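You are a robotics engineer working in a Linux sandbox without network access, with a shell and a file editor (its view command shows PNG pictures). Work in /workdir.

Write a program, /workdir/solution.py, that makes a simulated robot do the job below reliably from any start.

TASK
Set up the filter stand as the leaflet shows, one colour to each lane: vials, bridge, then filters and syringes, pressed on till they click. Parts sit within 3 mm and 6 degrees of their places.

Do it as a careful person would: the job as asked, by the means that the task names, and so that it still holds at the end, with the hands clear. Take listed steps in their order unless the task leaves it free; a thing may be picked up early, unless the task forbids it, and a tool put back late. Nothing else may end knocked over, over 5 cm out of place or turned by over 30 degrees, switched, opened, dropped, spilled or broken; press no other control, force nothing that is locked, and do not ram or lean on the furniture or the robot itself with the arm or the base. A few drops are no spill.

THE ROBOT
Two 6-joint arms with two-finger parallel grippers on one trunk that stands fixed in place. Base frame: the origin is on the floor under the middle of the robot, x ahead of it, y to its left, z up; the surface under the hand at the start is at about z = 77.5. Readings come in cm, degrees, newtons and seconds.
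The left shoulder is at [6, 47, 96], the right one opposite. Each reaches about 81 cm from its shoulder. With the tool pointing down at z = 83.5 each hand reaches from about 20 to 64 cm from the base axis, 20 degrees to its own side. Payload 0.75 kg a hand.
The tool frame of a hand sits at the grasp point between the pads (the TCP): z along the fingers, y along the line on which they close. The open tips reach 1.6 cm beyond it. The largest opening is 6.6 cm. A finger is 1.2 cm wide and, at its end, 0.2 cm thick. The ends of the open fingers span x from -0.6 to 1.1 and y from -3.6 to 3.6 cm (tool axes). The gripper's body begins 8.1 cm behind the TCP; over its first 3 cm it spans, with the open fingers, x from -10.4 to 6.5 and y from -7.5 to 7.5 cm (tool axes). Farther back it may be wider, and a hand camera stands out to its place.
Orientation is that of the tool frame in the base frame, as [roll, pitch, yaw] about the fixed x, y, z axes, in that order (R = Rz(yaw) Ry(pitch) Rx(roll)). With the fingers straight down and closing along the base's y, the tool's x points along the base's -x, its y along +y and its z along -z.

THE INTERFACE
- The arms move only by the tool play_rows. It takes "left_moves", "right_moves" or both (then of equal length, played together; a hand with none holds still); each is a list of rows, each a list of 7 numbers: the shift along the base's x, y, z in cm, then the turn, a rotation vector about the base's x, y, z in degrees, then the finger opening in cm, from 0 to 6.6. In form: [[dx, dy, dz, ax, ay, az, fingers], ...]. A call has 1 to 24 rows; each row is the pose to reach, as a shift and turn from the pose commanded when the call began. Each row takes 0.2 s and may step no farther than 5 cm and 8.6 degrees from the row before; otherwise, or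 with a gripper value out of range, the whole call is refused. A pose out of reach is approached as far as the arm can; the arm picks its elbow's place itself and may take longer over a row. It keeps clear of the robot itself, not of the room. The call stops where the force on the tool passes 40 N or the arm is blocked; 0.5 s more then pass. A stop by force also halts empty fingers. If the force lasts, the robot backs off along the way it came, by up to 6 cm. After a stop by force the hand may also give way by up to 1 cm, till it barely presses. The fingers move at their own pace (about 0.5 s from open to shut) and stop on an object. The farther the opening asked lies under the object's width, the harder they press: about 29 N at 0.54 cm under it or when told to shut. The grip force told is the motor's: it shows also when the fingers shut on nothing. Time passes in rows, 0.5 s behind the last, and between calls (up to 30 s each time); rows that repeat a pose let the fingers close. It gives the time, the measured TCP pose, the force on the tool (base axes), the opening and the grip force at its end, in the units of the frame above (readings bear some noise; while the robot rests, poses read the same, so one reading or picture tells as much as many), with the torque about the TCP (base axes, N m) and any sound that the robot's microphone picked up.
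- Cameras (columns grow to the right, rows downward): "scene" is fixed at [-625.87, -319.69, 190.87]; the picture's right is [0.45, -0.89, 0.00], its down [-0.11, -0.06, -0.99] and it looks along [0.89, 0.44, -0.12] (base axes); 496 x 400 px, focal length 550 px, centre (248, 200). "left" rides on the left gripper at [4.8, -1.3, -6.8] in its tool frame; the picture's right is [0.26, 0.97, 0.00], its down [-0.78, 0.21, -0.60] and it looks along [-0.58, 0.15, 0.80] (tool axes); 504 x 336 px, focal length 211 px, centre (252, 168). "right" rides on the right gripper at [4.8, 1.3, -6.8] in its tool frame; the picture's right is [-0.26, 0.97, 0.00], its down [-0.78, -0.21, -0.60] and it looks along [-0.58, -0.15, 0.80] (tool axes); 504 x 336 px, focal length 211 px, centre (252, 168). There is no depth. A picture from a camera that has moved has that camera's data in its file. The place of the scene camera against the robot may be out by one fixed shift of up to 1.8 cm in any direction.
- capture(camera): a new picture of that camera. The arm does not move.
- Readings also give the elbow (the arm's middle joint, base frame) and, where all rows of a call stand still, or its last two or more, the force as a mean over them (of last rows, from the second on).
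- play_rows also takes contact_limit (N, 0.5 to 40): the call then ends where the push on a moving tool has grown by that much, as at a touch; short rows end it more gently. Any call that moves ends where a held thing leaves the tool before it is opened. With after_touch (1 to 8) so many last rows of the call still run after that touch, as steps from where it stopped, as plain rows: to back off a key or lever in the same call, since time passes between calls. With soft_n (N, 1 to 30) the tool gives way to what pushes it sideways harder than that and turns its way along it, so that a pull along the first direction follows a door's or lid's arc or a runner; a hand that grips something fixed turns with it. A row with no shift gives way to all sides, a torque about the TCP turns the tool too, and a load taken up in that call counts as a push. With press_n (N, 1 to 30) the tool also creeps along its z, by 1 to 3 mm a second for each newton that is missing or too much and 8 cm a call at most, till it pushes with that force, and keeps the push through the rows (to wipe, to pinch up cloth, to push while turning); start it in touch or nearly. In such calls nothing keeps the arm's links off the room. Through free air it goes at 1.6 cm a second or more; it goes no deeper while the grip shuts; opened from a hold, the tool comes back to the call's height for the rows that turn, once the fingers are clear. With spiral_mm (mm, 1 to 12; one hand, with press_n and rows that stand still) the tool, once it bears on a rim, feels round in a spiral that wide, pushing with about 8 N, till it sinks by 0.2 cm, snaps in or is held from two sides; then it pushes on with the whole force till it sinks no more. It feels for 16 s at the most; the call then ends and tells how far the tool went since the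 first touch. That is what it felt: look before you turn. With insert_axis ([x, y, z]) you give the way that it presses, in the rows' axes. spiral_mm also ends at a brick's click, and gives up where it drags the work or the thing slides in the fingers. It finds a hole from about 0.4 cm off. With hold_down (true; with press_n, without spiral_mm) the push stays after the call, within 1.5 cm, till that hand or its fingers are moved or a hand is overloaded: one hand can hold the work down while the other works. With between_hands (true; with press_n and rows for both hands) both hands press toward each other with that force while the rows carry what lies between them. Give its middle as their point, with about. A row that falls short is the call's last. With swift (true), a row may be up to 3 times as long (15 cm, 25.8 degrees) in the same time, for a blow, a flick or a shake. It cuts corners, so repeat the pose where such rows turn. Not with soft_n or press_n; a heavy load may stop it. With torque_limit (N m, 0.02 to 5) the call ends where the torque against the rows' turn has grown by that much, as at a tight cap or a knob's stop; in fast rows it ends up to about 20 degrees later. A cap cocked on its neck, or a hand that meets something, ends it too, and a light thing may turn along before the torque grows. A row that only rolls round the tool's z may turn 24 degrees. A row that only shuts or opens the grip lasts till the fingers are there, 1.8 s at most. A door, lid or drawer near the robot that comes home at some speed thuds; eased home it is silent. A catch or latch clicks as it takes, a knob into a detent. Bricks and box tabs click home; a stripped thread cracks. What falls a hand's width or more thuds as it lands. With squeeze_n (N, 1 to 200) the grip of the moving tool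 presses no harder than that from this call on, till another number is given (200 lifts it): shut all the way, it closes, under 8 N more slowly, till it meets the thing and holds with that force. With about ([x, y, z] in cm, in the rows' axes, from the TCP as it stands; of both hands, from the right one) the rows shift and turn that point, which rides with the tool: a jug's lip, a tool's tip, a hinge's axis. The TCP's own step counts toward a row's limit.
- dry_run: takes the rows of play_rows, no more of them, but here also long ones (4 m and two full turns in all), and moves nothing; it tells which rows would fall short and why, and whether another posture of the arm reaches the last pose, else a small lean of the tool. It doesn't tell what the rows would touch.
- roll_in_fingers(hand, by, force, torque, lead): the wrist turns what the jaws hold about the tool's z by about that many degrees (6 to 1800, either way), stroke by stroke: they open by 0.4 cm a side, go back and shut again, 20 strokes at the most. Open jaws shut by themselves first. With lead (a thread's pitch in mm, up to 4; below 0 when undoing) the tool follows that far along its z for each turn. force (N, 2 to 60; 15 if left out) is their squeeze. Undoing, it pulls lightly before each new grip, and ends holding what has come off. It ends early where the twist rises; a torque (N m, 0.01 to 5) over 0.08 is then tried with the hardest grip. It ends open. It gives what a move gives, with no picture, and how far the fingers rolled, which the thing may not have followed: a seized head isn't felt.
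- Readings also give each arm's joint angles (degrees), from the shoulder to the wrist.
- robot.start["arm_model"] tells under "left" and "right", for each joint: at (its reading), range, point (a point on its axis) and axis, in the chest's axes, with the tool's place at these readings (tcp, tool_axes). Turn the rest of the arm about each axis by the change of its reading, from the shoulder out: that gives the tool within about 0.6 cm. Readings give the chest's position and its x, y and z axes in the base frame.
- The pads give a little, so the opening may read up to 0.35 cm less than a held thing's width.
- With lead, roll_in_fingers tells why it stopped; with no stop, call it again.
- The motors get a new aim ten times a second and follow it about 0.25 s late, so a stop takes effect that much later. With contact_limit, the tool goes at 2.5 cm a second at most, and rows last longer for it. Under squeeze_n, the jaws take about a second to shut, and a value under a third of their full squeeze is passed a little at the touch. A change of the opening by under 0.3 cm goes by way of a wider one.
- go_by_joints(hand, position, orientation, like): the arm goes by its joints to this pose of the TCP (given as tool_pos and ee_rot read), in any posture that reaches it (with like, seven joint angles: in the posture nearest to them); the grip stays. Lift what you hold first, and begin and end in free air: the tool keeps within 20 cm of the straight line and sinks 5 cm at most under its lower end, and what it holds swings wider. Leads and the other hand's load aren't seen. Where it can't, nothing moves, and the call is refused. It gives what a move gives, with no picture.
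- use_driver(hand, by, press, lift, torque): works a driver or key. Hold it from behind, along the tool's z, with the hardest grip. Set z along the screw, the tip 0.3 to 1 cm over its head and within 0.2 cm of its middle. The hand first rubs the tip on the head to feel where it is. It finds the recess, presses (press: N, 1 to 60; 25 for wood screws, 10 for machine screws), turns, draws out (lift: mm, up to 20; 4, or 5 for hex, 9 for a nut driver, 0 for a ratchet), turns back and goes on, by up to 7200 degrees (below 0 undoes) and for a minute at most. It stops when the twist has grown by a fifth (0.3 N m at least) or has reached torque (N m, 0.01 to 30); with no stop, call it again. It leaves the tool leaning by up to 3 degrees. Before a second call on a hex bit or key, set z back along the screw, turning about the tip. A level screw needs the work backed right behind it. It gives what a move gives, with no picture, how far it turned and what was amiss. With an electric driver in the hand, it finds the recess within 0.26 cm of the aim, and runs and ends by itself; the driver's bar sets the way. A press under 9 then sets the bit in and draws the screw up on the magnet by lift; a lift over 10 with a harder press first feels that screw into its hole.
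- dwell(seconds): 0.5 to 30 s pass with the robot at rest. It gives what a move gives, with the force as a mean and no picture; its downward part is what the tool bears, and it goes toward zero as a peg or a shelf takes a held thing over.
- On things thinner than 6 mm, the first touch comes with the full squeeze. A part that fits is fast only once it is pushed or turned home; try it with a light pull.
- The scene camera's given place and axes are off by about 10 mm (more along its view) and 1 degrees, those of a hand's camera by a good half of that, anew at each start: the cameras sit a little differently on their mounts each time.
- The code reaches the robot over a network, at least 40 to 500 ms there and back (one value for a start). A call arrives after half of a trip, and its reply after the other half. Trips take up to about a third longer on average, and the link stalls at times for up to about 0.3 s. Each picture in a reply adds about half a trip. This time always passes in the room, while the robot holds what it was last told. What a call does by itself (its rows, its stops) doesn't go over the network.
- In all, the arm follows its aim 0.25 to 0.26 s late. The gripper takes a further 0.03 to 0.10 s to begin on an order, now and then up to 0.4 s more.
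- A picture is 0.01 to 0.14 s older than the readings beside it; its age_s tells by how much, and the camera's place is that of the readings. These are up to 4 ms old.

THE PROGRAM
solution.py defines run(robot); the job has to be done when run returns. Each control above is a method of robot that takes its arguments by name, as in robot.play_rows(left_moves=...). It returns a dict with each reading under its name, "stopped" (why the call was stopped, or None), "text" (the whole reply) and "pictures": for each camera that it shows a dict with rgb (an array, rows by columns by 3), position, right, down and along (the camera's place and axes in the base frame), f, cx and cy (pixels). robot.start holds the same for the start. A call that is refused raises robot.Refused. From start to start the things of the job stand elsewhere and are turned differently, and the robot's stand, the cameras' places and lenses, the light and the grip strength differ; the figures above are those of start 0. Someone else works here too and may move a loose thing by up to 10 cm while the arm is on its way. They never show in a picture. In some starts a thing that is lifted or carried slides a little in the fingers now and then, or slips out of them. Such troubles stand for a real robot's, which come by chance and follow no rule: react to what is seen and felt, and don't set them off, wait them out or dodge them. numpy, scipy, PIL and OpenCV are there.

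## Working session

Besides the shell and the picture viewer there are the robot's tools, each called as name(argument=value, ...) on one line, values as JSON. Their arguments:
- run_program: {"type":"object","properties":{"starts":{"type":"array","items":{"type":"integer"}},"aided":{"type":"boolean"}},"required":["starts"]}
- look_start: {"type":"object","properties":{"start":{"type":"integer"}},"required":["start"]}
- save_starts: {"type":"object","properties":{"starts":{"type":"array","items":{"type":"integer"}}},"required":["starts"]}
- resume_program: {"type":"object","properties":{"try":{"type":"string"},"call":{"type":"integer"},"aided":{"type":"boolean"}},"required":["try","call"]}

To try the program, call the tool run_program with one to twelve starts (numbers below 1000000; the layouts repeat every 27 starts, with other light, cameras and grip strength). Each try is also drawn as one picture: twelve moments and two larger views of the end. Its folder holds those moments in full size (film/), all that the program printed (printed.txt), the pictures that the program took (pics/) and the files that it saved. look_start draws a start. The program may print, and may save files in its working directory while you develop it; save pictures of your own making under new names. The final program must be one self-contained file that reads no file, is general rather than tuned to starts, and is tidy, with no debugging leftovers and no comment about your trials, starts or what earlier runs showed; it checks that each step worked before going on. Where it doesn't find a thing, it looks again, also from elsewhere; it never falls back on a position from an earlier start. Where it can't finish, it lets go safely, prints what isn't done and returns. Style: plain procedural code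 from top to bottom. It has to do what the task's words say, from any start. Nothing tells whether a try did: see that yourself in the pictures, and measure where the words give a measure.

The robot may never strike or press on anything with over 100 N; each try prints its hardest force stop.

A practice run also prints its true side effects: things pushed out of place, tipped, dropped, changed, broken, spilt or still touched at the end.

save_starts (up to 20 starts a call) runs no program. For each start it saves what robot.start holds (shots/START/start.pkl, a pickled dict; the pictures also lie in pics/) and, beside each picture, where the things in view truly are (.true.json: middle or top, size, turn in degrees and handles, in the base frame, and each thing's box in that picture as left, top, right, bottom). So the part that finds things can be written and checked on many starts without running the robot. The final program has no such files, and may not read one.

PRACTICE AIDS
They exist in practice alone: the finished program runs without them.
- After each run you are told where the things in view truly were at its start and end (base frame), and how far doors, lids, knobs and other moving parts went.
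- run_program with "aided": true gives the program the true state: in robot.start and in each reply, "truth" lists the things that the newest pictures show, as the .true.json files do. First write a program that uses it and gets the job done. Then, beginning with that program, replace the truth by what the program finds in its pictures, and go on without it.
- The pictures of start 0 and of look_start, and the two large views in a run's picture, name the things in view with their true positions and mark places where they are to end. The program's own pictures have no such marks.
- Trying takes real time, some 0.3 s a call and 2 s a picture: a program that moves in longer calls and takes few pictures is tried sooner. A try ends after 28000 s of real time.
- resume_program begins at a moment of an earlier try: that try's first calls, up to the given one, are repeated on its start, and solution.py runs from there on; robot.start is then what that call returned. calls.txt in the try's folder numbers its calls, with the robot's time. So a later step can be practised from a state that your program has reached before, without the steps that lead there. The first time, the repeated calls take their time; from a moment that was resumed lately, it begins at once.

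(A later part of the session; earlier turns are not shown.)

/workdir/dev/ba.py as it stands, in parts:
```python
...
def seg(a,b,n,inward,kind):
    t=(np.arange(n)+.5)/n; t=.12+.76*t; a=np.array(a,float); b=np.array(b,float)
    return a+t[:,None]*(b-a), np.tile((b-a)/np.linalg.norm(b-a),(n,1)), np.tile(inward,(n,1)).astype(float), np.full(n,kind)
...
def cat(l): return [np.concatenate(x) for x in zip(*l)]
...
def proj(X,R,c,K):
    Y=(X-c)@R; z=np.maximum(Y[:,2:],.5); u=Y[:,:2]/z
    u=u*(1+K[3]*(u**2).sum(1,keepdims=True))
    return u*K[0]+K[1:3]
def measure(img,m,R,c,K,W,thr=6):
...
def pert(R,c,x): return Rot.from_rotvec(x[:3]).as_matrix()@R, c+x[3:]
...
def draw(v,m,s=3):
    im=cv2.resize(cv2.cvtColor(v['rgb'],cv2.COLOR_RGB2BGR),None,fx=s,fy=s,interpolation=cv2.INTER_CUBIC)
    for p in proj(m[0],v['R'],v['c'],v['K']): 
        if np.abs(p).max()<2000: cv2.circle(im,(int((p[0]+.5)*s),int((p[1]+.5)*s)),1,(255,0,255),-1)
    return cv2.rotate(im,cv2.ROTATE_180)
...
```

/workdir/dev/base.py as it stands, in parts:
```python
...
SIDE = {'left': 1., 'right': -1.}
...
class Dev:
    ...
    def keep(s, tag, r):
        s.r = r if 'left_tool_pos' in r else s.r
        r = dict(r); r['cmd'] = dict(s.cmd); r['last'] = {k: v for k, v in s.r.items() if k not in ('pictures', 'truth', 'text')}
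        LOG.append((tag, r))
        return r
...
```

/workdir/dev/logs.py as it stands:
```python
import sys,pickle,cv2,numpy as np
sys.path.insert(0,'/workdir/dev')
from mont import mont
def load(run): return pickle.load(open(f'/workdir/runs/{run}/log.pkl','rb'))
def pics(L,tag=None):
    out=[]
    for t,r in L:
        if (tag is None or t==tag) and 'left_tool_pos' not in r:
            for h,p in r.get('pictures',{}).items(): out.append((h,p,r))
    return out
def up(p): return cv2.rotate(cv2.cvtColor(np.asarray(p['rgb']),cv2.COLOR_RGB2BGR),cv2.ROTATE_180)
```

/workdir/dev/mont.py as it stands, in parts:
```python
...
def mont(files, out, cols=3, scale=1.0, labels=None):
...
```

View /workdir/view/a.png

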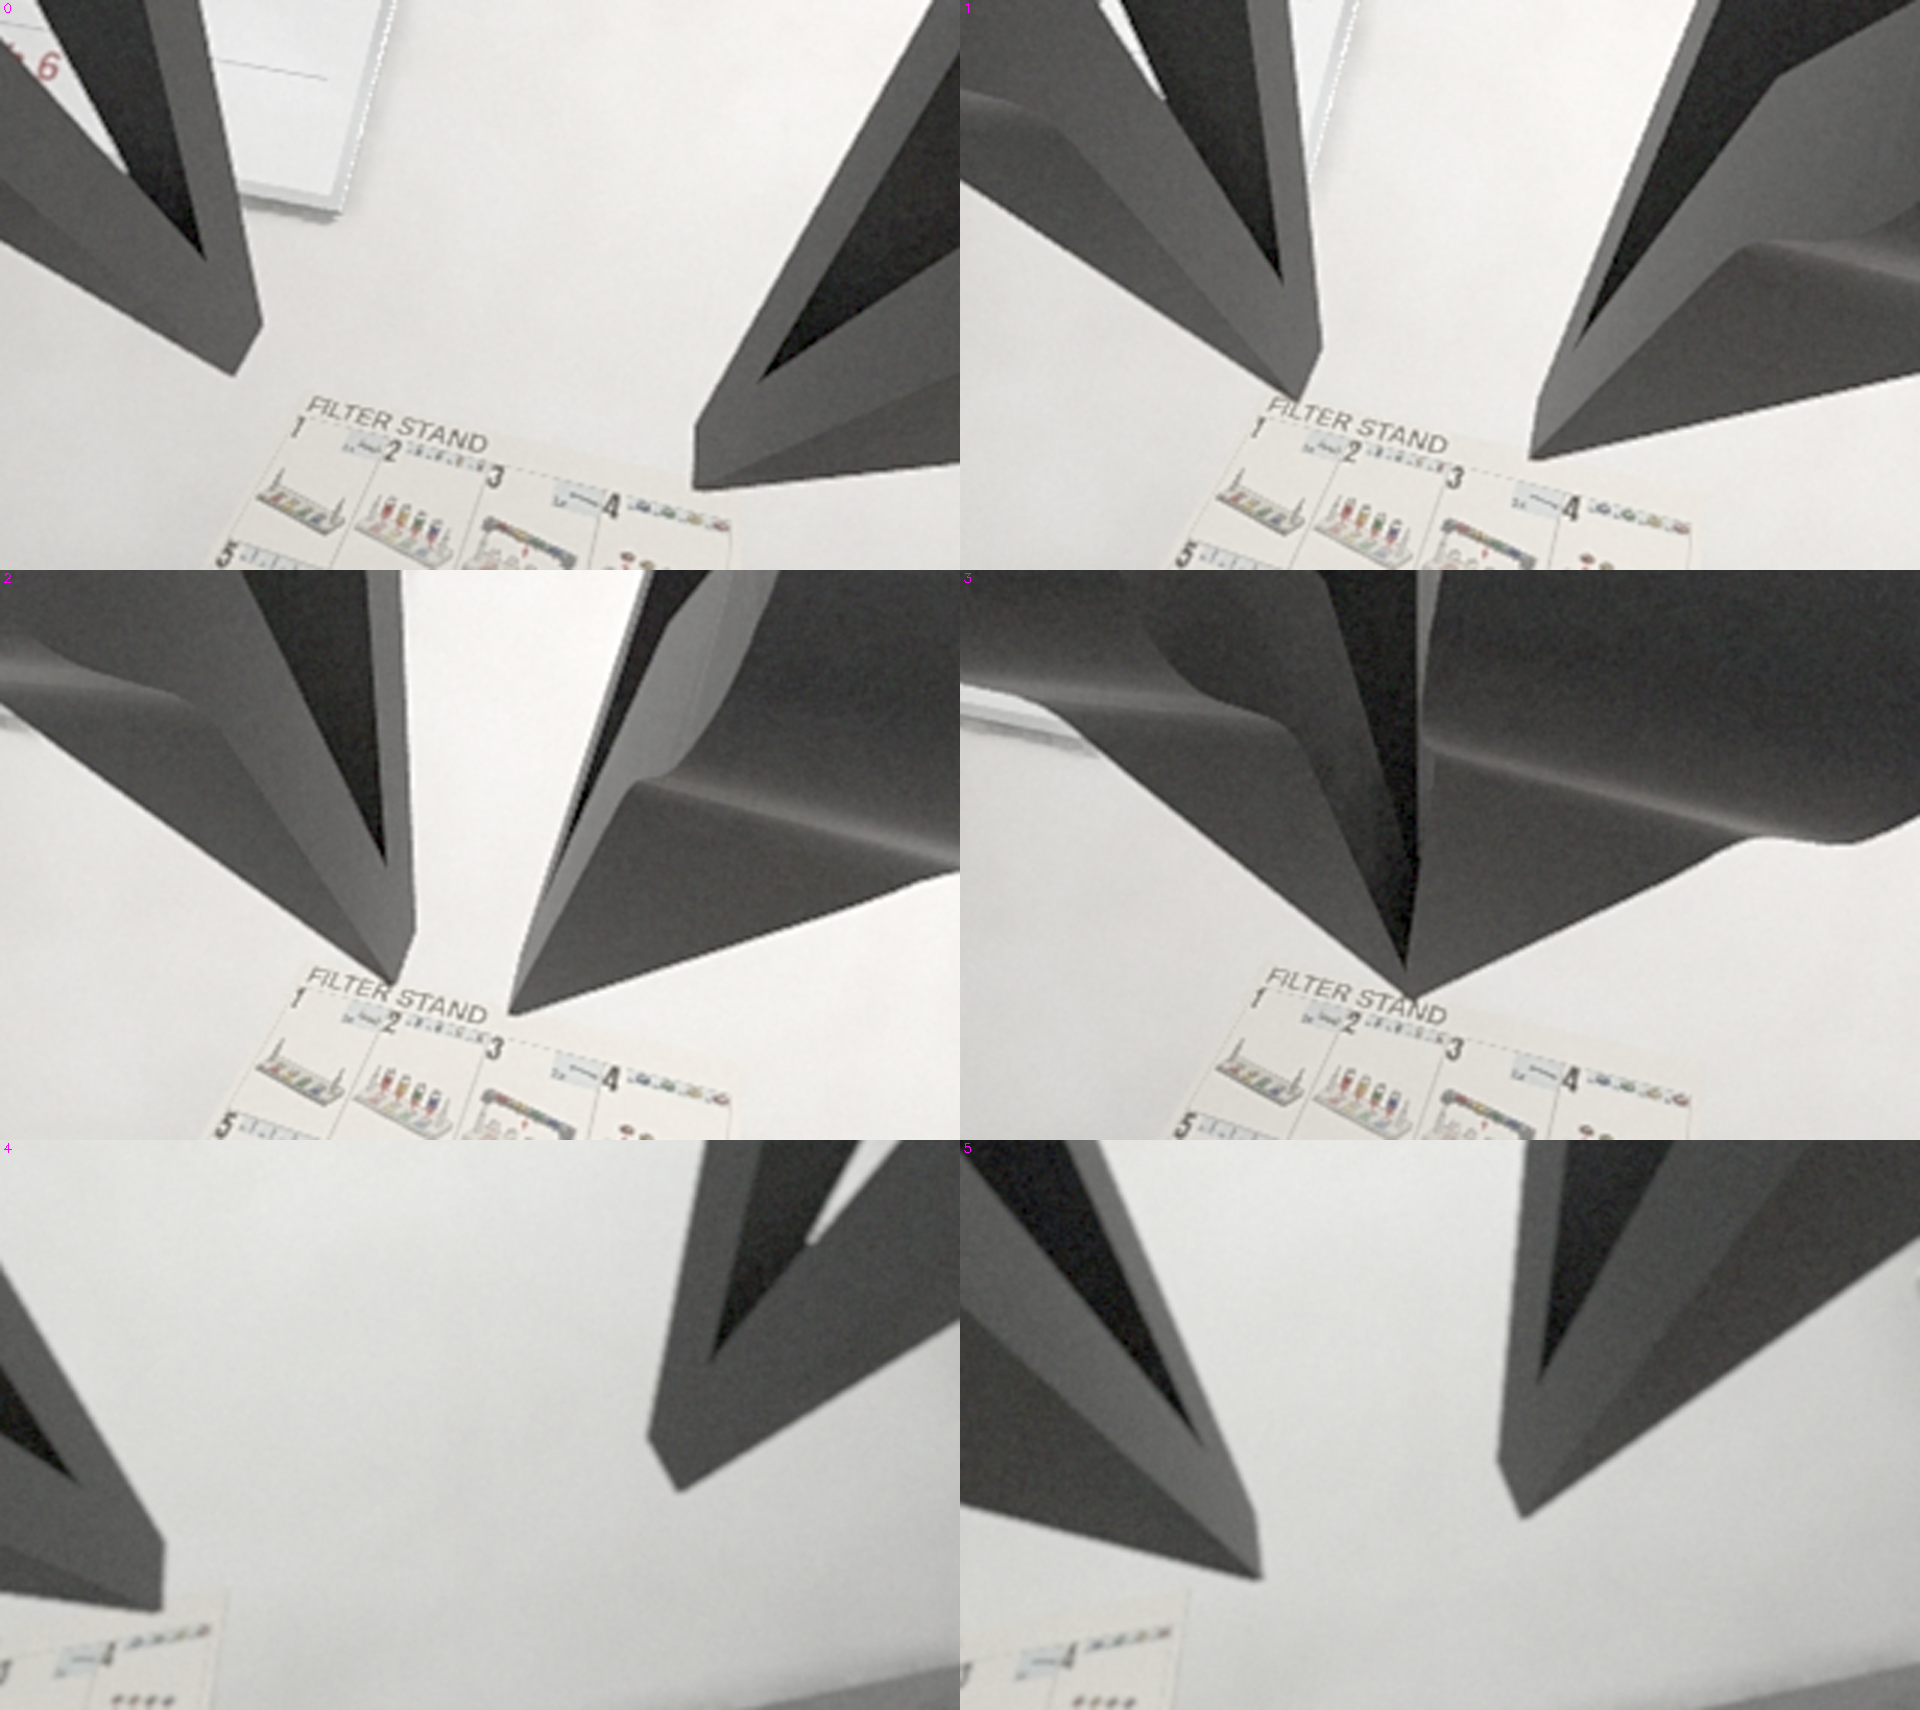

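View /workdir/view/b.png

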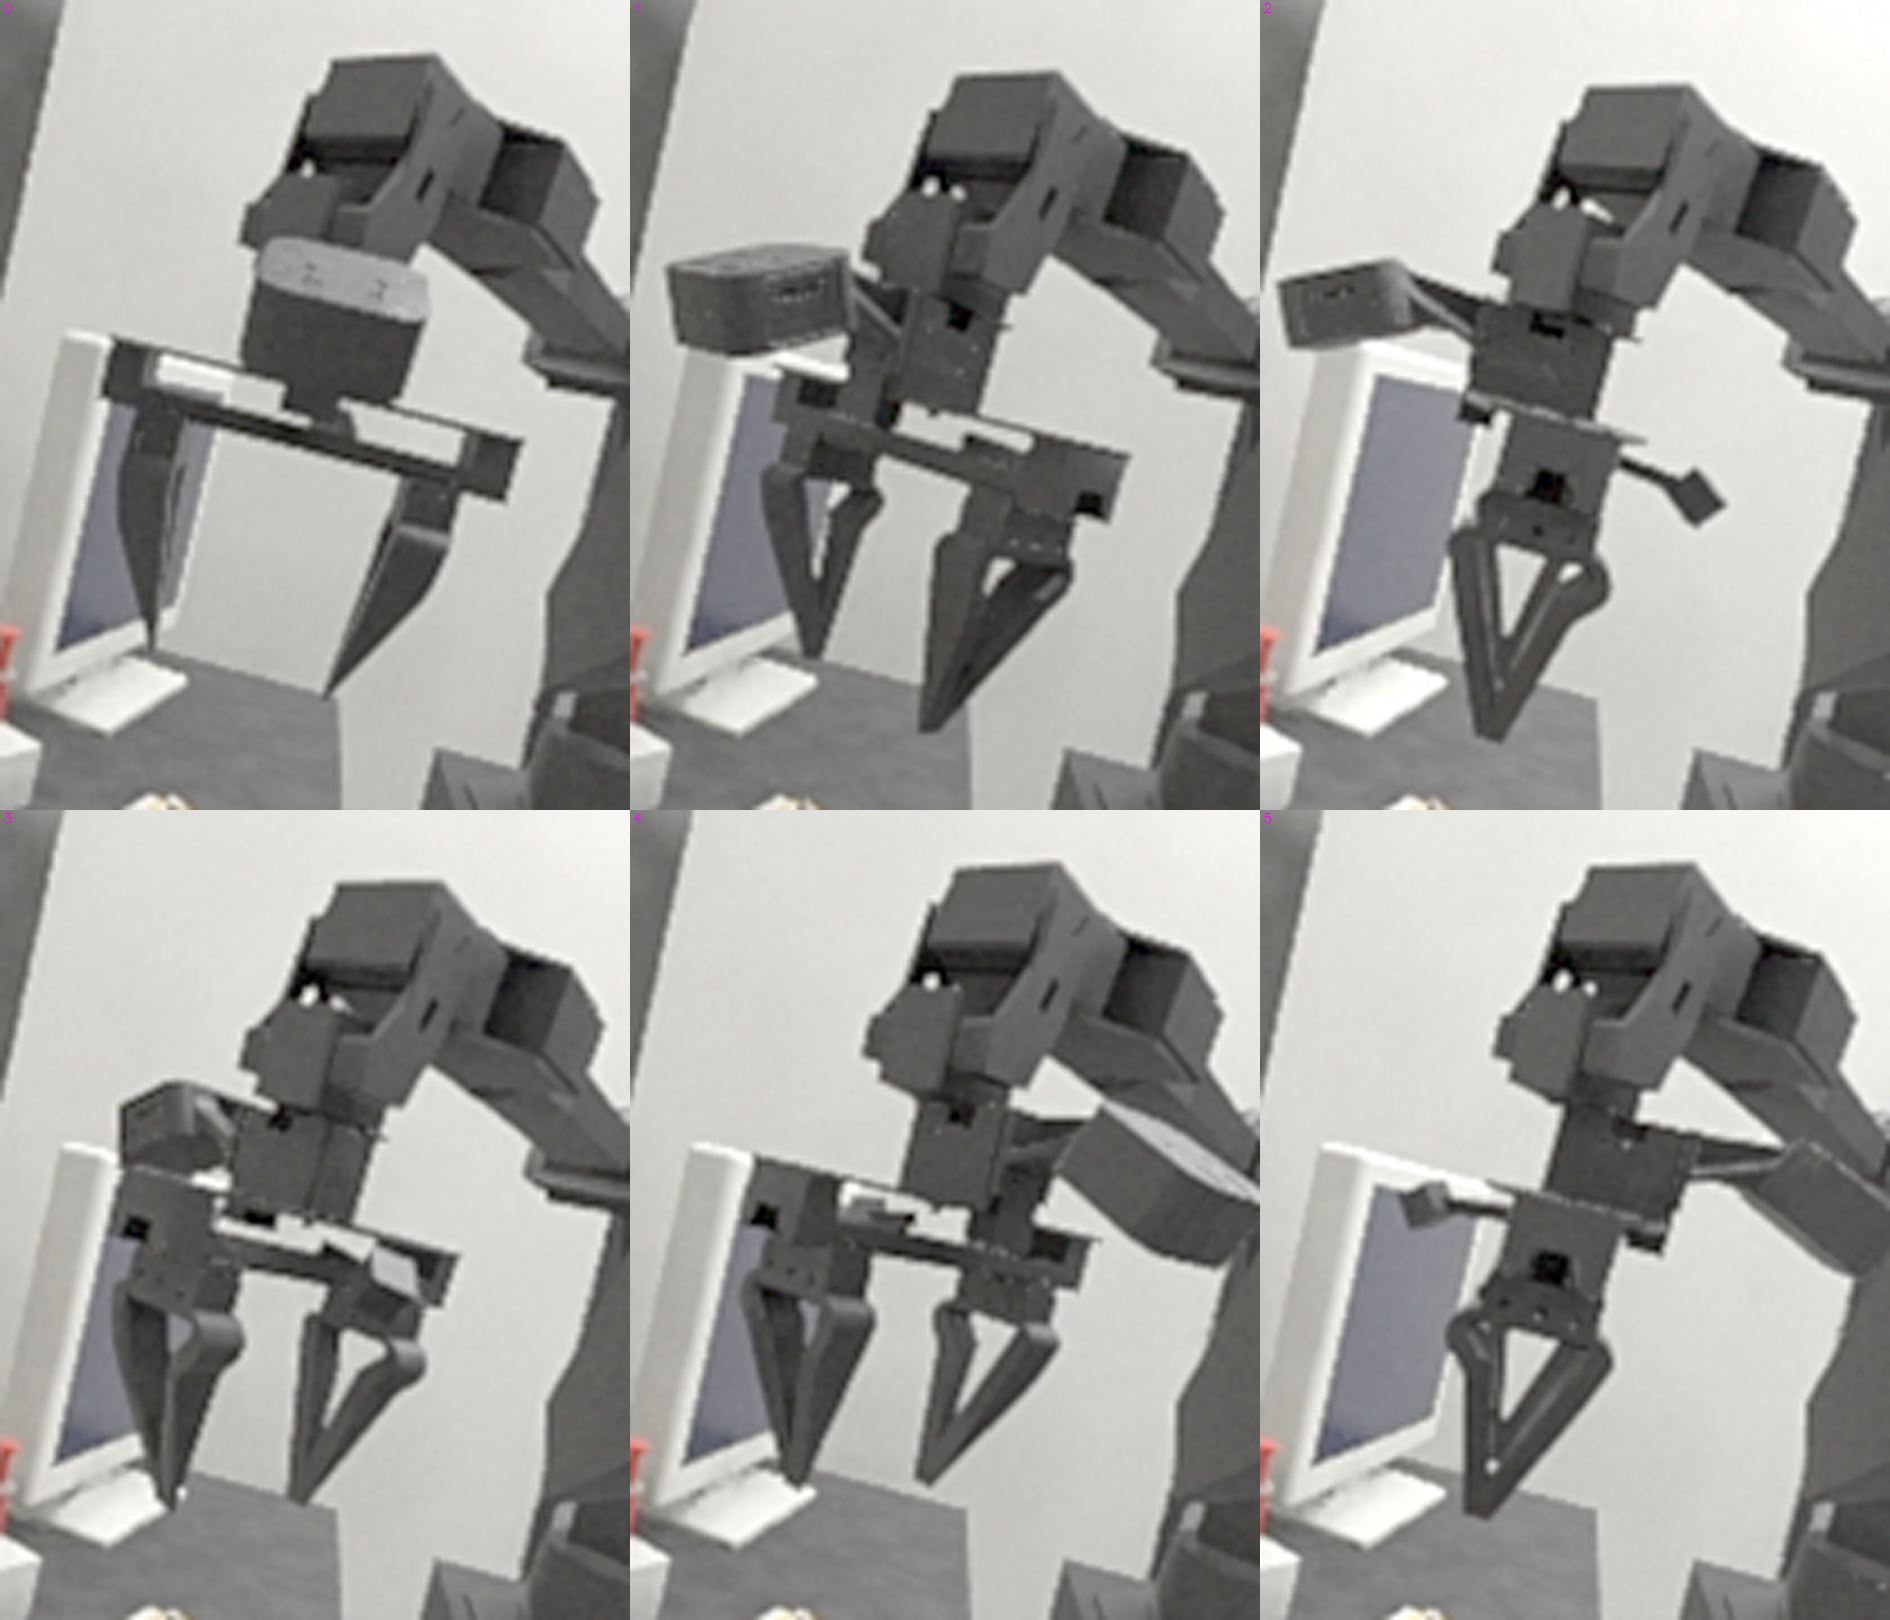

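```bash
cd /workdir; cat > dev/ffit.py <<'E'
import sys; sys.path.insert(0,'/workdir/dev')
from ba import *
K=np.array([211.1,251.5,167.5,0])
def mount(h):
    rv={'left':[-31.16,-23.97,72.46],'right':[-25.70,-33.38,100.82]}[h]
    return Rot.from_rotvec(rv,degrees=True).as_matrix(), np.array([4.75,-1.27*SIDE[h],-6.8])
F0=dict(xa=-.25,xb=.8,zt=1.6,y0=0.02,ka=.36,sa=.06,kb=.36,tb=.35,yb=.08)
def fmodel(g,op,h,c):
    S=[]
    for s in(-1,1):
        y=s*(op/2+g['y0']); A=np.array([g['xa'],y,g['zt']]); B=np.array([g['xb'],y,g['zt']]); B2=B+[0,s*g['yb'],0]
        if op>2.5:
            S.append(seg(A,A+5.5*np.array([-g['ka'],s*g['sa'],-1]),24,[.3,s,0],5))
            S.append(seg(A,B,8,[0,s,-1],5))
        S.append(seg(B2,B2+4.2*np.array([g['kb'],s*g['tb'],-1]),24,[-1,0,-.2] ,5))
    return cat(S)
def search(img,m,R,c):
    P,T,I,kind=m; g=cv2.GaussianBlur(np.log(img.mean(2)+10),(0,0),1.); best=(-1e9,None)
    u=proj(P,R,c,K); t=proj(P+.01*T,R,c,K)-u; i=proj(P+.01*I,R,c,K)-u
    n=np.c_[t[:,1],-t[:,0]]; n/=np.linalg.norm(n,axis=1,keepdims=True); n*=-np.sign((n*i).sum(1))[:,None]
    for dz in np.arange(-1.5,1.6,.3):
      for dx in np.arange(-1.5,1.6,.12):
        C=c+np.array([[dx,dy,dz] for dy in np.arange(-1.5,1.6,.12)])@R.T
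        Y=(P[None]-C[:,None])@R; u=(Y[...,:2]/Y[...,2:]*K[0]+K[1:3]).astype(np.float32)
        a=(u+3*n).astype(np.float32); b=(u-3*n).astype(np.float32)
        d=np.clip(cv2.remap(g,a[...,0],a[...,1],1,borderMode=1)-cv2.remap(g,b[...,0],b[...,1],1,borderMode=1),-.5,.5).mean(1)
        if d.max()>best[0]: best=(d.max(),C[d.argmax()])
    return best
if __name__=='__main__':
    cams=[]
    for run in('006_start1','006_start5'):
        L=load(run)
        for h in SIDE:
            V=[(p['rgb'].astype(np.float32),r['last'][h+'_opening']) for hh,p,r in pics(L,'fingers') if hh==h]
            V.append((np.mean([p['rgb'] for hh,p,r in pics(L,'cal') if hh==h],0).astype(np.float32),6.6))
            cams.append(dict(h=h,V=V,name=run))
    for s in range(2,29):
        st=pickle.load(open(f'/workdir/shots/{s}/start.pkl','rb'))
        if s!=5:
          for h in SIDE: cams.append(dict(h=h,V=[(st['pictures'][h]['rgb'].astype(np.float32),6.6)],name=str(s)))
    par=dict(F0)
    if len(sys.argv)>1: par=pickle.load(open('/workdir/dev/ffit.pkl','rb'))[1]
    else: cams=cams[:4]
    for c in cams:
        c['R'],c['c']=mount(c['h']); sc,c['c']=search(c['V'][0][0],fmodel(par,6.6,c['h'],c['c']),c['R'],c['c']); c['sc']=sc
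    for it,W in enumerate([10,10,8,8,6,6,5,4,3,3,2,2,2,1.5,1.5,1.5]):
        free=list(par); H=np.eye(len(free))*1; gr=np.zeros(len(free)); keep=[]; rs=[]; sig=W*.3
        for c in cams:
            Jp=[];Jg=[];r=[]
            for img,op in c['V']:
                m=fmodel(par,op,c['h'],c['c']); e,n,ok=measure(img,m,c['R'],c['c'],K,W,4); e=e[ok];n=n[ok]
                res=lambda P,R,cc:((proj(P[ok],R,cc,K)-e)*n).sum(1)
                r0=res(m[0],c['R'],c['c']); r.append(r0)
                Jp.append(np.array([(res(m[0],*pert(c['R'],c['c'],d))-r0)/1e-5 for d in np.eye(6)*1e-5]).T)
                Jg.append(np.array([(res(fmodel({**par,k:par[k]+1e-4},op,c['h'],c['c'])[0],c['R'],c['c'])-r0)/1e-4 for k in free]).T)
            Jp=np.vstack(Jp);Jg=np.vstack(Jg);r0=np.concatenate(r); w=1/(1+(r0/sig)**2)**2/.4**2; c['rms']=np.median(abs(r0)); rs.append(r0); c['n']=(abs(r0)<.6).sum()
            R0,c0=mount(c['h']); x0=np.r_[Rot.from_matrix(c['R']@R0.T).as_rotvec(),c['c']-c0]; Pr=np.diag(1/np.array([.01]*3+[.5]*3)**2); c['x']=x0*([57.3]*3+[1]*3)
            A=np.linalg.inv(Jp.T@(Jp*w[:,None])+Pr); B=Jp.T@(Jg*w[:,None]); a=Jp.T@(w*r0)+Pr@x0; c['sd']=np.sqrt(np.diag(A))*([57.3]*3+[1]*3)
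            H+=Jg.T@(Jg*w[:,None])-B.T@A@B; gr+=Jg.T@(w*r0)-B.T@A@a; keep.append((A,B,a))
        dg=-np.linalg.solve(H,gr)
        for k,x in zip(free,dg): par[k]+=x
        for c,(A,B,a) in zip(cams,keep): c['R'],c['c']=pert(c['R'],c['c'],-A@(a+B@dg))
    print(np.median(abs(np.concatenate(rs))),{k:round(float(x),3) for k,x in par.items()})
    for c in cams[:20]: print(c['name'],c['h'],'%.2f %.2f'%(c['sc'],c['rms']),c['n'],c['x'],c['sd'])
    print(np.mean([c['x'] for c in cams],0),np.std([c['x'] for c in cams],0),np.abs([c['x'] for c in cams]).max(0), min(c['n'] for c in cams))
    pickle.dump((None,par),open('/workdir/dev/ffit.pkl','wb'))
    mont([draw(dict(rgb=(255*(c['V'][i][0]/255)**.6).astype(np.uint8),R=c['R'],c=c['c'],K=K),fmodel(par,c['V'][i][1],c['h'],c['c']),2) for c,i in((cams[0],0),(cams[0],2),(cams[1],3),(cams[3],5))],'/workdir/view/a.png',2,1)
E
python3 dev/ffit.py; python3 dev/ffit.py all
```

```text
0.09686414152298245 {'xa': 0.122, 'xb': 1.155, 'zt': 1.133, 'y0': 0.01, 'ka': 0.358, 'sa': 0.097, 'kb': 0.197, 'tb': 0.448, 'yb': -0.012}
006_start1 left 0.35 0.08 458 [ 0.112  0.207 -0.56   0.263  0.108 -0.114] [0.044 0.055 0.034 0.005 0.008 0.007]
006_start1 right 0.30 0.10 423 [ 0.146  0.351 -0.017  0.145 -0.484  0.877] [0.041 0.054 0.034 0.004 0.007 0.006]
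006_start5 left 0.34 0.12 457 [ 0.181 -0.039 -0.624 -0.043  0.445 -0.642] [0.052 0.057 0.036 0.006 0.01  0.007]
006_start5 right 0.33 0.09 457 [ 0.18  -0.442  0.056 -0.365  0.009 -0.121] [0.042 0.051 0.029 0.005 0.007 0.006]
[ 0.154  0.019 -0.286 -0.     0.019 -0.   ] [0.028 0.301 0.308 0.237 0.333 0.55 ] [0.181 0.442 0.624 0.365 0.484 0.877] 423
0.08591384440585229 {'xa': -0.248, 'xb': 0.742, 'zt': 1.504, 'y0': 0.007, 'ka': 0.358, 'sa': 0.099, 'kb': 0.202, 'tb': 0.437, 'yb': 0.181}
006_start1 left 0.50 0.09 482 [ 0.208  0.155 -0.357 -0.082  0.143  0.29 ] [0.044 0.052 0.036 0.005 0.008 0.006]
006_start1 right 0.50 0.13 405 [-0.004  0.279 -0.221 -0.197 -0.521  1.286] [0.048 0.054 0.038 0.004 0.008 0.006]
006_start5 left 0.50 0.12 460 [ 0.265 -0.155 -0.508 -0.389  0.468 -0.245] [0.049 0.054 0.034 0.006 0.009 0.007]
006_start5 right 0.50 0.09 476 [ 0.125 -0.587 -0.07  -0.711 -0.01   0.27 ] [0.042 0.049 0.029 0.005 0.007 0.006]
2 left 0.41 0.06 107 [-0.71  -0.038  0.061  1.452 -0.224 -0.694] [0.148 0.138 0.144 0.017 0.039 0.021]
2 right 0.42 0.15 93 [-0.882 -0.149 -2.257  1.431  0.373 -0.008] [0.188 0.161 0.19  0.018 0.047 0.025]
3 left 0.45 0.08 111 [-0.343  0.964  0.065  0.035 -0.197 -0.047] [0.108 0.113 0.081 0.012 0.022 0.015]
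3 right 0.44 0.08 105 [-0.42   0.374 -0.    -0.092 -0.072 -0.065] [0.106 0.114 0.078 0.012 0.021 0.014]
4 left 0.44 0.10 109 [-0.176 -0.254 -0.459  0.209 -0.486  0.064] [0.113 0.115 0.09  0.012 0.023 0.016]
4 right 0.40 0.08 95 [-0.51   0.163 -2.395  0.52  -0.153  0.506] [0.137 0.114 0.111 0.011 0.028 0.016]
6 left 0.42 0.06 111 [ 0.371  0.044  0.104 -0.466  0.864 -0.125] [0.095 0.1   0.062 0.01  0.018 0.012]
6 right 0.44 0.06 92 [-1.07  -0.301 -0.982 -0.25  -0.547  0.225] [0.131 0.108 0.077 0.01  0.022 0.014]
7 left 0.34 0.09 103 [-0.521  0.224 -0.462  0.513  0.063 -1.442] [0.124 0.136 0.094 0.017 0.028 0.019]
7 right 0.38 0.06 98 [ 0.342  0.07   0.129 -0.335 -0.5    0.12 ] [0.108 0.102 0.072 0.01  0.021 0.012]
8 left 0.45 0.06 109 [-0.559 -0.46  -0.261 -0.269 -0.171  0.13 ] [0.105 0.103 0.071 0.011 0.02  0.013]
8 right 0.41 0.08 88 [ 0.314  0.628  0.534 -0.346 -0.515  0.858] [0.103 0.119 0.099 0.01  0.021 0.014]
9 left 0.37 0.09 104 [-0.161  0.056 -0.331 -0.572  0.382 -0.496] [0.101 0.111 0.062 0.012 0.019 0.013]
9 right 0.40 0.07 106 [ 0.124  0.168 -0.116  0.555 -0.193 -0.302] [0.117 0.123 0.1   0.013 0.027 0.016]
10 left 0.43 0.08 107 [-0.771  0.162  0.772 -0.043  0.058 -0.704] [0.107 0.119 0.076 0.013 0.022 0.015]
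10 right 0.42 0.07 97 [ 0.261  0.467  0.567 -0.19  -0.363 -0.185] [0.129 0.113 0.087 0.011 0.026 0.013]
[-0.055 -0.006 -0.136  0.    -0.054  0.   ] [0.392 0.351 0.595 0.497 0.365 0.651] [1.07  0.964 2.395 1.452 0.864 1.442] 87
```

View /workdir/view/a.png

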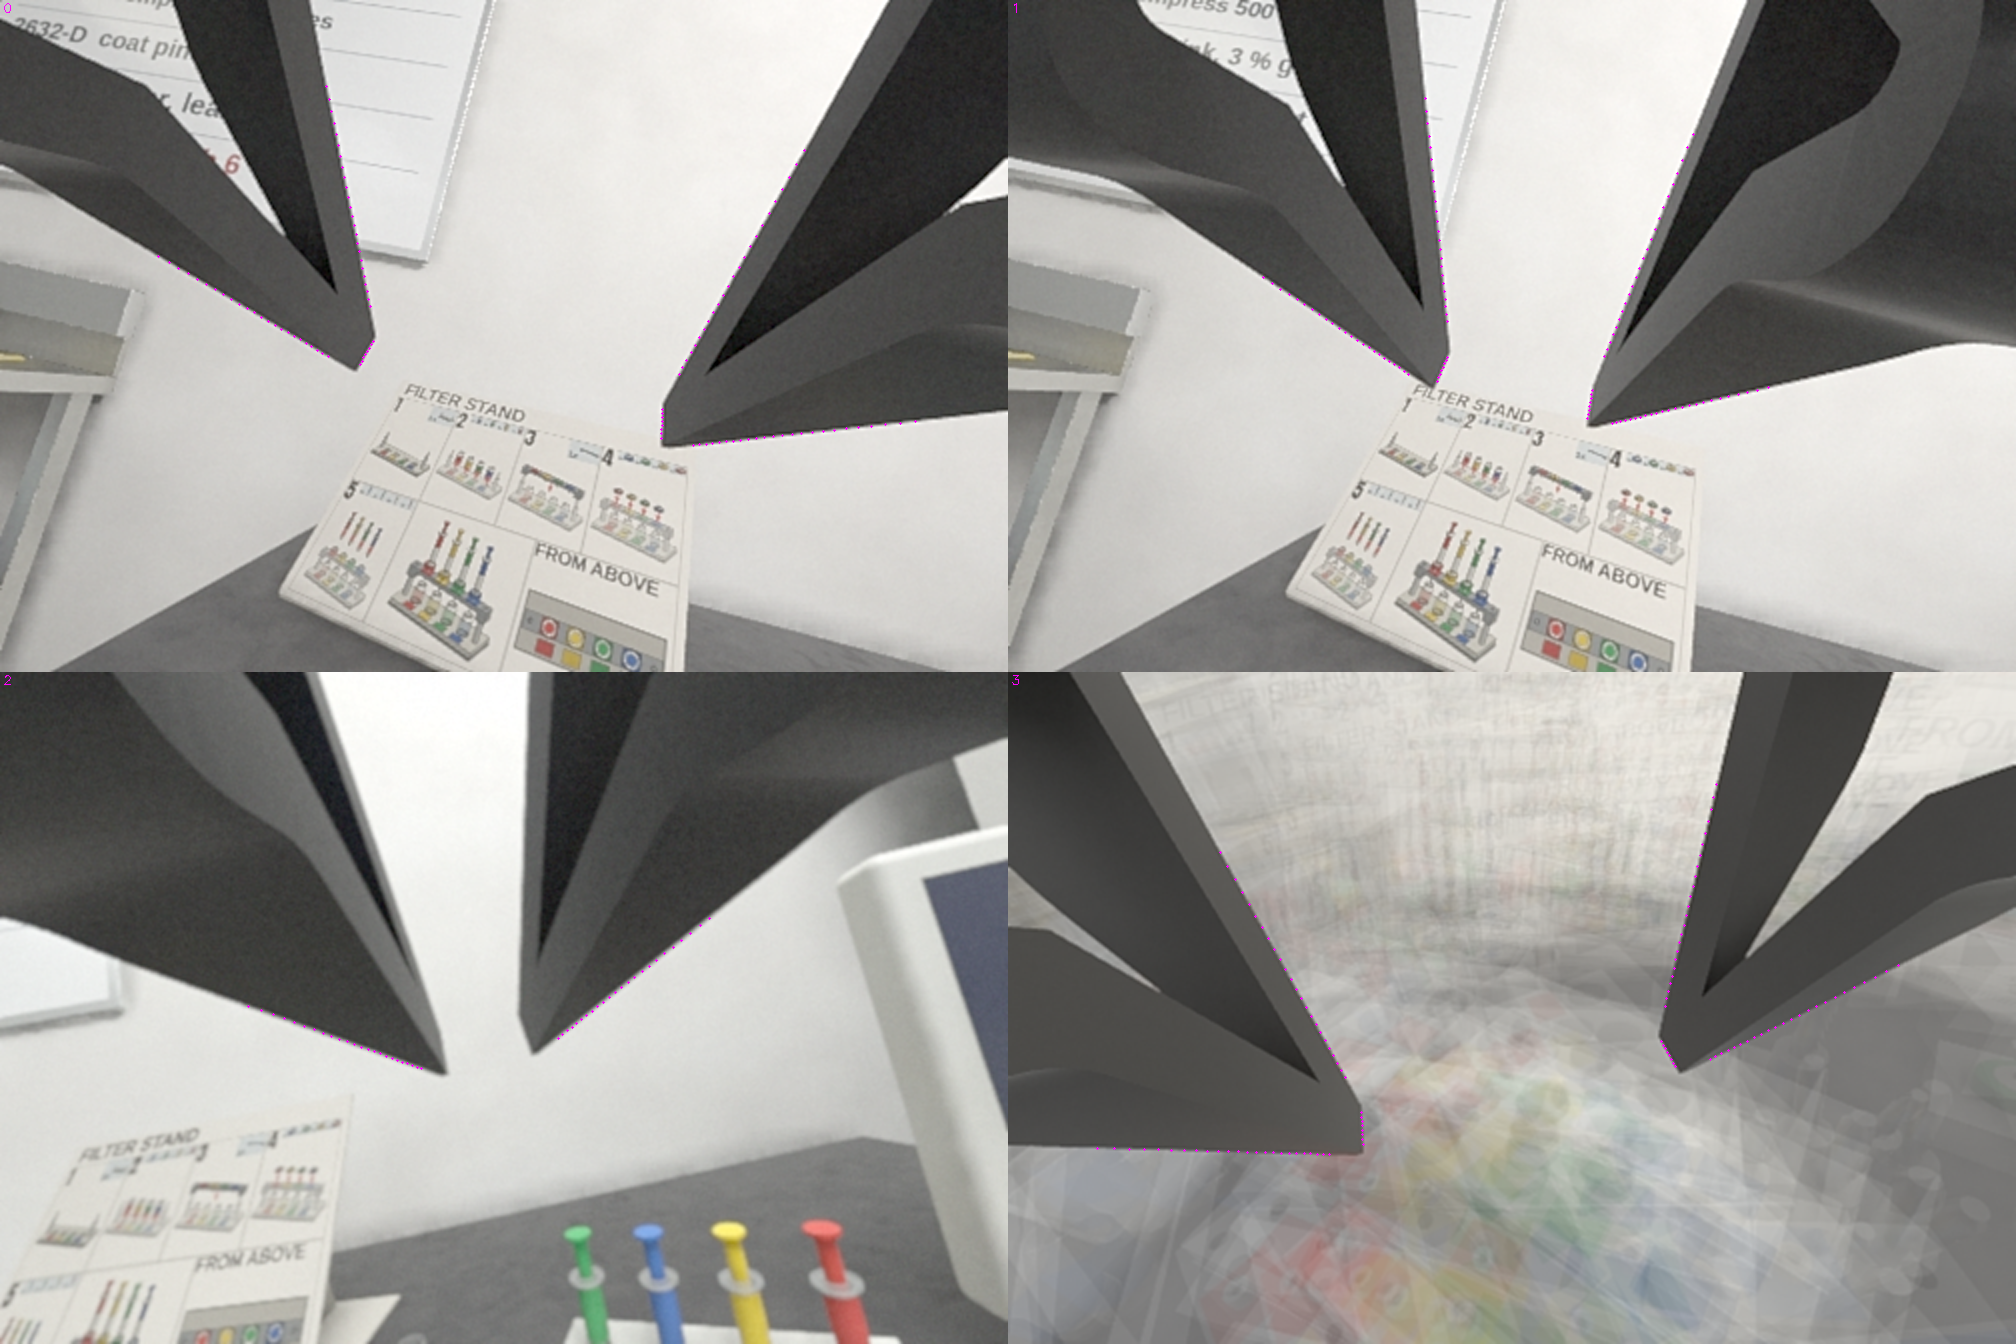

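```bash
cd /workdir; ls; ls dev runs; cat dev/base.py
```

```text
dev
pics
runs
shots
solution.py
start0
view
dev:
ba.pkl
ba.py
base.py
e1.py
e2.py
e3.py
ffit.pkl
ffit.py
kfit.py
kin.py
layouts.py
logs.py
mont.py

runs:
002_start1
004_start0
005_start0
006_start1
006_start5
import time, pickle
import numpy as np
from scipy.spatial.transform import Rotation as Rot
np.set_printoptions(precision=2, suppress=True, linewidth=200)
LOG = []
JI = [0, 1, 3, 4, 5, 6]
SIDE = {'left': 1., 'right': -1.}
L1, LO, L2, L3 = 30., 5.955, 30., 19.975

def rotm(rpy):
    return Rot.from_euler('xyz', rpy, degrees=True).as_matrix()
def rz(a):
    c, s = np.cos(np.radians(a)), np.sin(np.radians(a)); return np.array([[c, -s, 0], [s, c, 0], [0, 0, 1.]])
def ry(a):
    c, s = np.cos(np.radians(a)), np.sin(np.radians(a)); return np.array([[c, 0, s], [0, 1., 0], [-s, 0, c]])
def shoulder(h):
    return np.array([6., 47 * SIDE[h], 96.])
def fk(h, q, full=False):
    s = -SIDE[h]
    R0 = rz(s * q[0]); R1 = R0 @ ry(q[1]); e = shoulder(h) + R1 @ [LO, 0, L1]
    R2 = R1 @ ry(q[2]); w = e + R2 @ [0, 0, L2]
    R3 = R2 @ rz(s * q[3]); R4 = R3 @ ry(q[4]); R = R4 @ rz(s * q[5]); p = w + R @ [0, 0, L3]
    if not full: return p, R
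    P = np.array([shoulder(h), shoulder(h), e, w, w, w]); A = np.array([[0, 0, s], R0[:, 1], R0[:, 1], s * R2[:, 2], R3[:, 1], s * R[:, 2]])
    return p, R, np.vstack([np.cross(A, p - P).T, A.T])
def ik(h, p, R, like=None):
    s = -SIDE[h]
    w = p - R[:, 2] * L3 - shoulder(h); az = np.degrees(np.arctan2(w[1], w[0])); r = np.hypot(w[0], w[1]); D = np.linalg.norm(w)
    A = np.hypot(L1, LO); off = np.degrees(np.arctan2(LO, L1))
    if D > A + L2: return None
    bend = np.degrees(np.arccos(np.clip((D * D - A * A - L2 * L2) / (2 * A * L2), -1, 1)))
    q1 = np.degrees(np.arctan2(r, w[2]) - np.arctan2(L2 * np.sin(np.radians(bend)), A + L2 * np.cos(np.radians(bend)))) - off
    q2 = bend + off
    M = (rz(az) @ ry(q1 + q2)).T @ R
    b = np.degrees(np.arccos(np.clip(M[2, 2], -1, 1))); a = np.degrees(np.arctan2(M[1, 2], M[0, 2])); c = np.degrees(np.arctan2(M[2, 1], -M[2, 0]))
    wrap = lambda x: (x + 180) % 360 - 180
    sols = [np.array([s * az, q1, q2, s * a, b, s * c]), np.array([s * az, q1, q2, s * wrap(a + 180), -b, s * wrap(c + 180)])]
    ref = np.zeros(6) if like is None else like
    return min(sols, key=lambda q: abs(q[3] - ref[3]))
def pose(r, h):
    return np.array(r[h + '_tool_pos'], float), rotm(r[h + '_ee_rot'])
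def tool_rot(az, tilt, roll=0.0):
    return rz(az) @ ry(-tilt) @ np.diag([-1., 1, -1]) @ rz(roll)
def azim(h, p):
    d = np.array(p)[:2] - shoulder(h)[:2]; return np.degrees(np.arctan2(d[1], d[0]))

class Dev:
    def __init__(s, robot):
        s.robot = robot; s.r = robot.start; s.op = {'left': 6.6, 'right': 6.6}
        s.cmd = {h: pose(s.r, h) for h in SIDE}
        s.keep('start', robot.start)
    def keep(s, tag, r):
        s.r = r if 'left_tool_pos' in r else s.r
        r = dict(r); r['cmd'] = dict(s.cmd); r['last'] = {k: v for k, v in s.r.items() if k not in ('pictures', 'truth', 'text')}
        LOG.append((tag, r))
        return r
    def q(s, h):
        return np.array(s.r[h + '_joint angles'])[JI]
    def rows(s, h, poses, tag='', **kw):
        p0, R0 = s.cmd[h]
        rows = [[float(v) for v in (*(p - p0), *Rot.from_matrix(R @ R0.T).as_rotvec(degrees=True), s.op[h])] for p, R in poses]
        r = s.robot.play_rows(**{h + '_moves': rows}, **kw); r['kw'] = kw; r['rows'] = rows; r['hand'] = h
        s.cmd[h] = poses[-1]
        if r['stopped']:
            print(tag, 'STOPPED', r['stopped']); s.cmd[h] = pose(r, h)
        return s.keep(tag, r)
    def move(s, h, p, R=None, op=None, step=3.0, tag='', hold=1, **kw):
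        p0, R0 = s.cmd[h]; p = np.array(p, float)
        if R is None: R = R0
        if op is not None: s.op[h] = op
        d = p - p0; rv = Rot.from_matrix(R @ R0.T).as_rotvec()
        n = max(1, int(np.ceil(max(np.linalg.norm(d) / step, np.degrees(np.linalg.norm(rv)) / 7.5))))
        poses = [(p0 + d * k / n, Rot.from_rotvec(rv * k / n).as_matrix() @ R0) for k in range(1, n + 1)]
        poses += [poses[-1]] * hold
        for i in range(0, len(poses), 20):
            r = s.rows(h, poses[i:i + 20], tag, **kw)
            if r['stopped']: break
        p1, R1 = pose(r, h)
        print(tag, 't', r['time_s'], 'err', p1 - p, Rot.from_matrix(R1 @ R.T).as_rotvec(degrees=True), 'F', r[h + '_wrist_force'], 'q', s.q(h))
        return r
    def go(s, h, p, R=None, **kw):
        r = s.move(h, p, R, **kw)
        return r
    def cap(s, cam, tag=''):
        return s.keep(tag, s.robot.capture(camera=cam))
    def save(s):
        pickle.dump(LOG, open('log.pkl', 'wb'))
```

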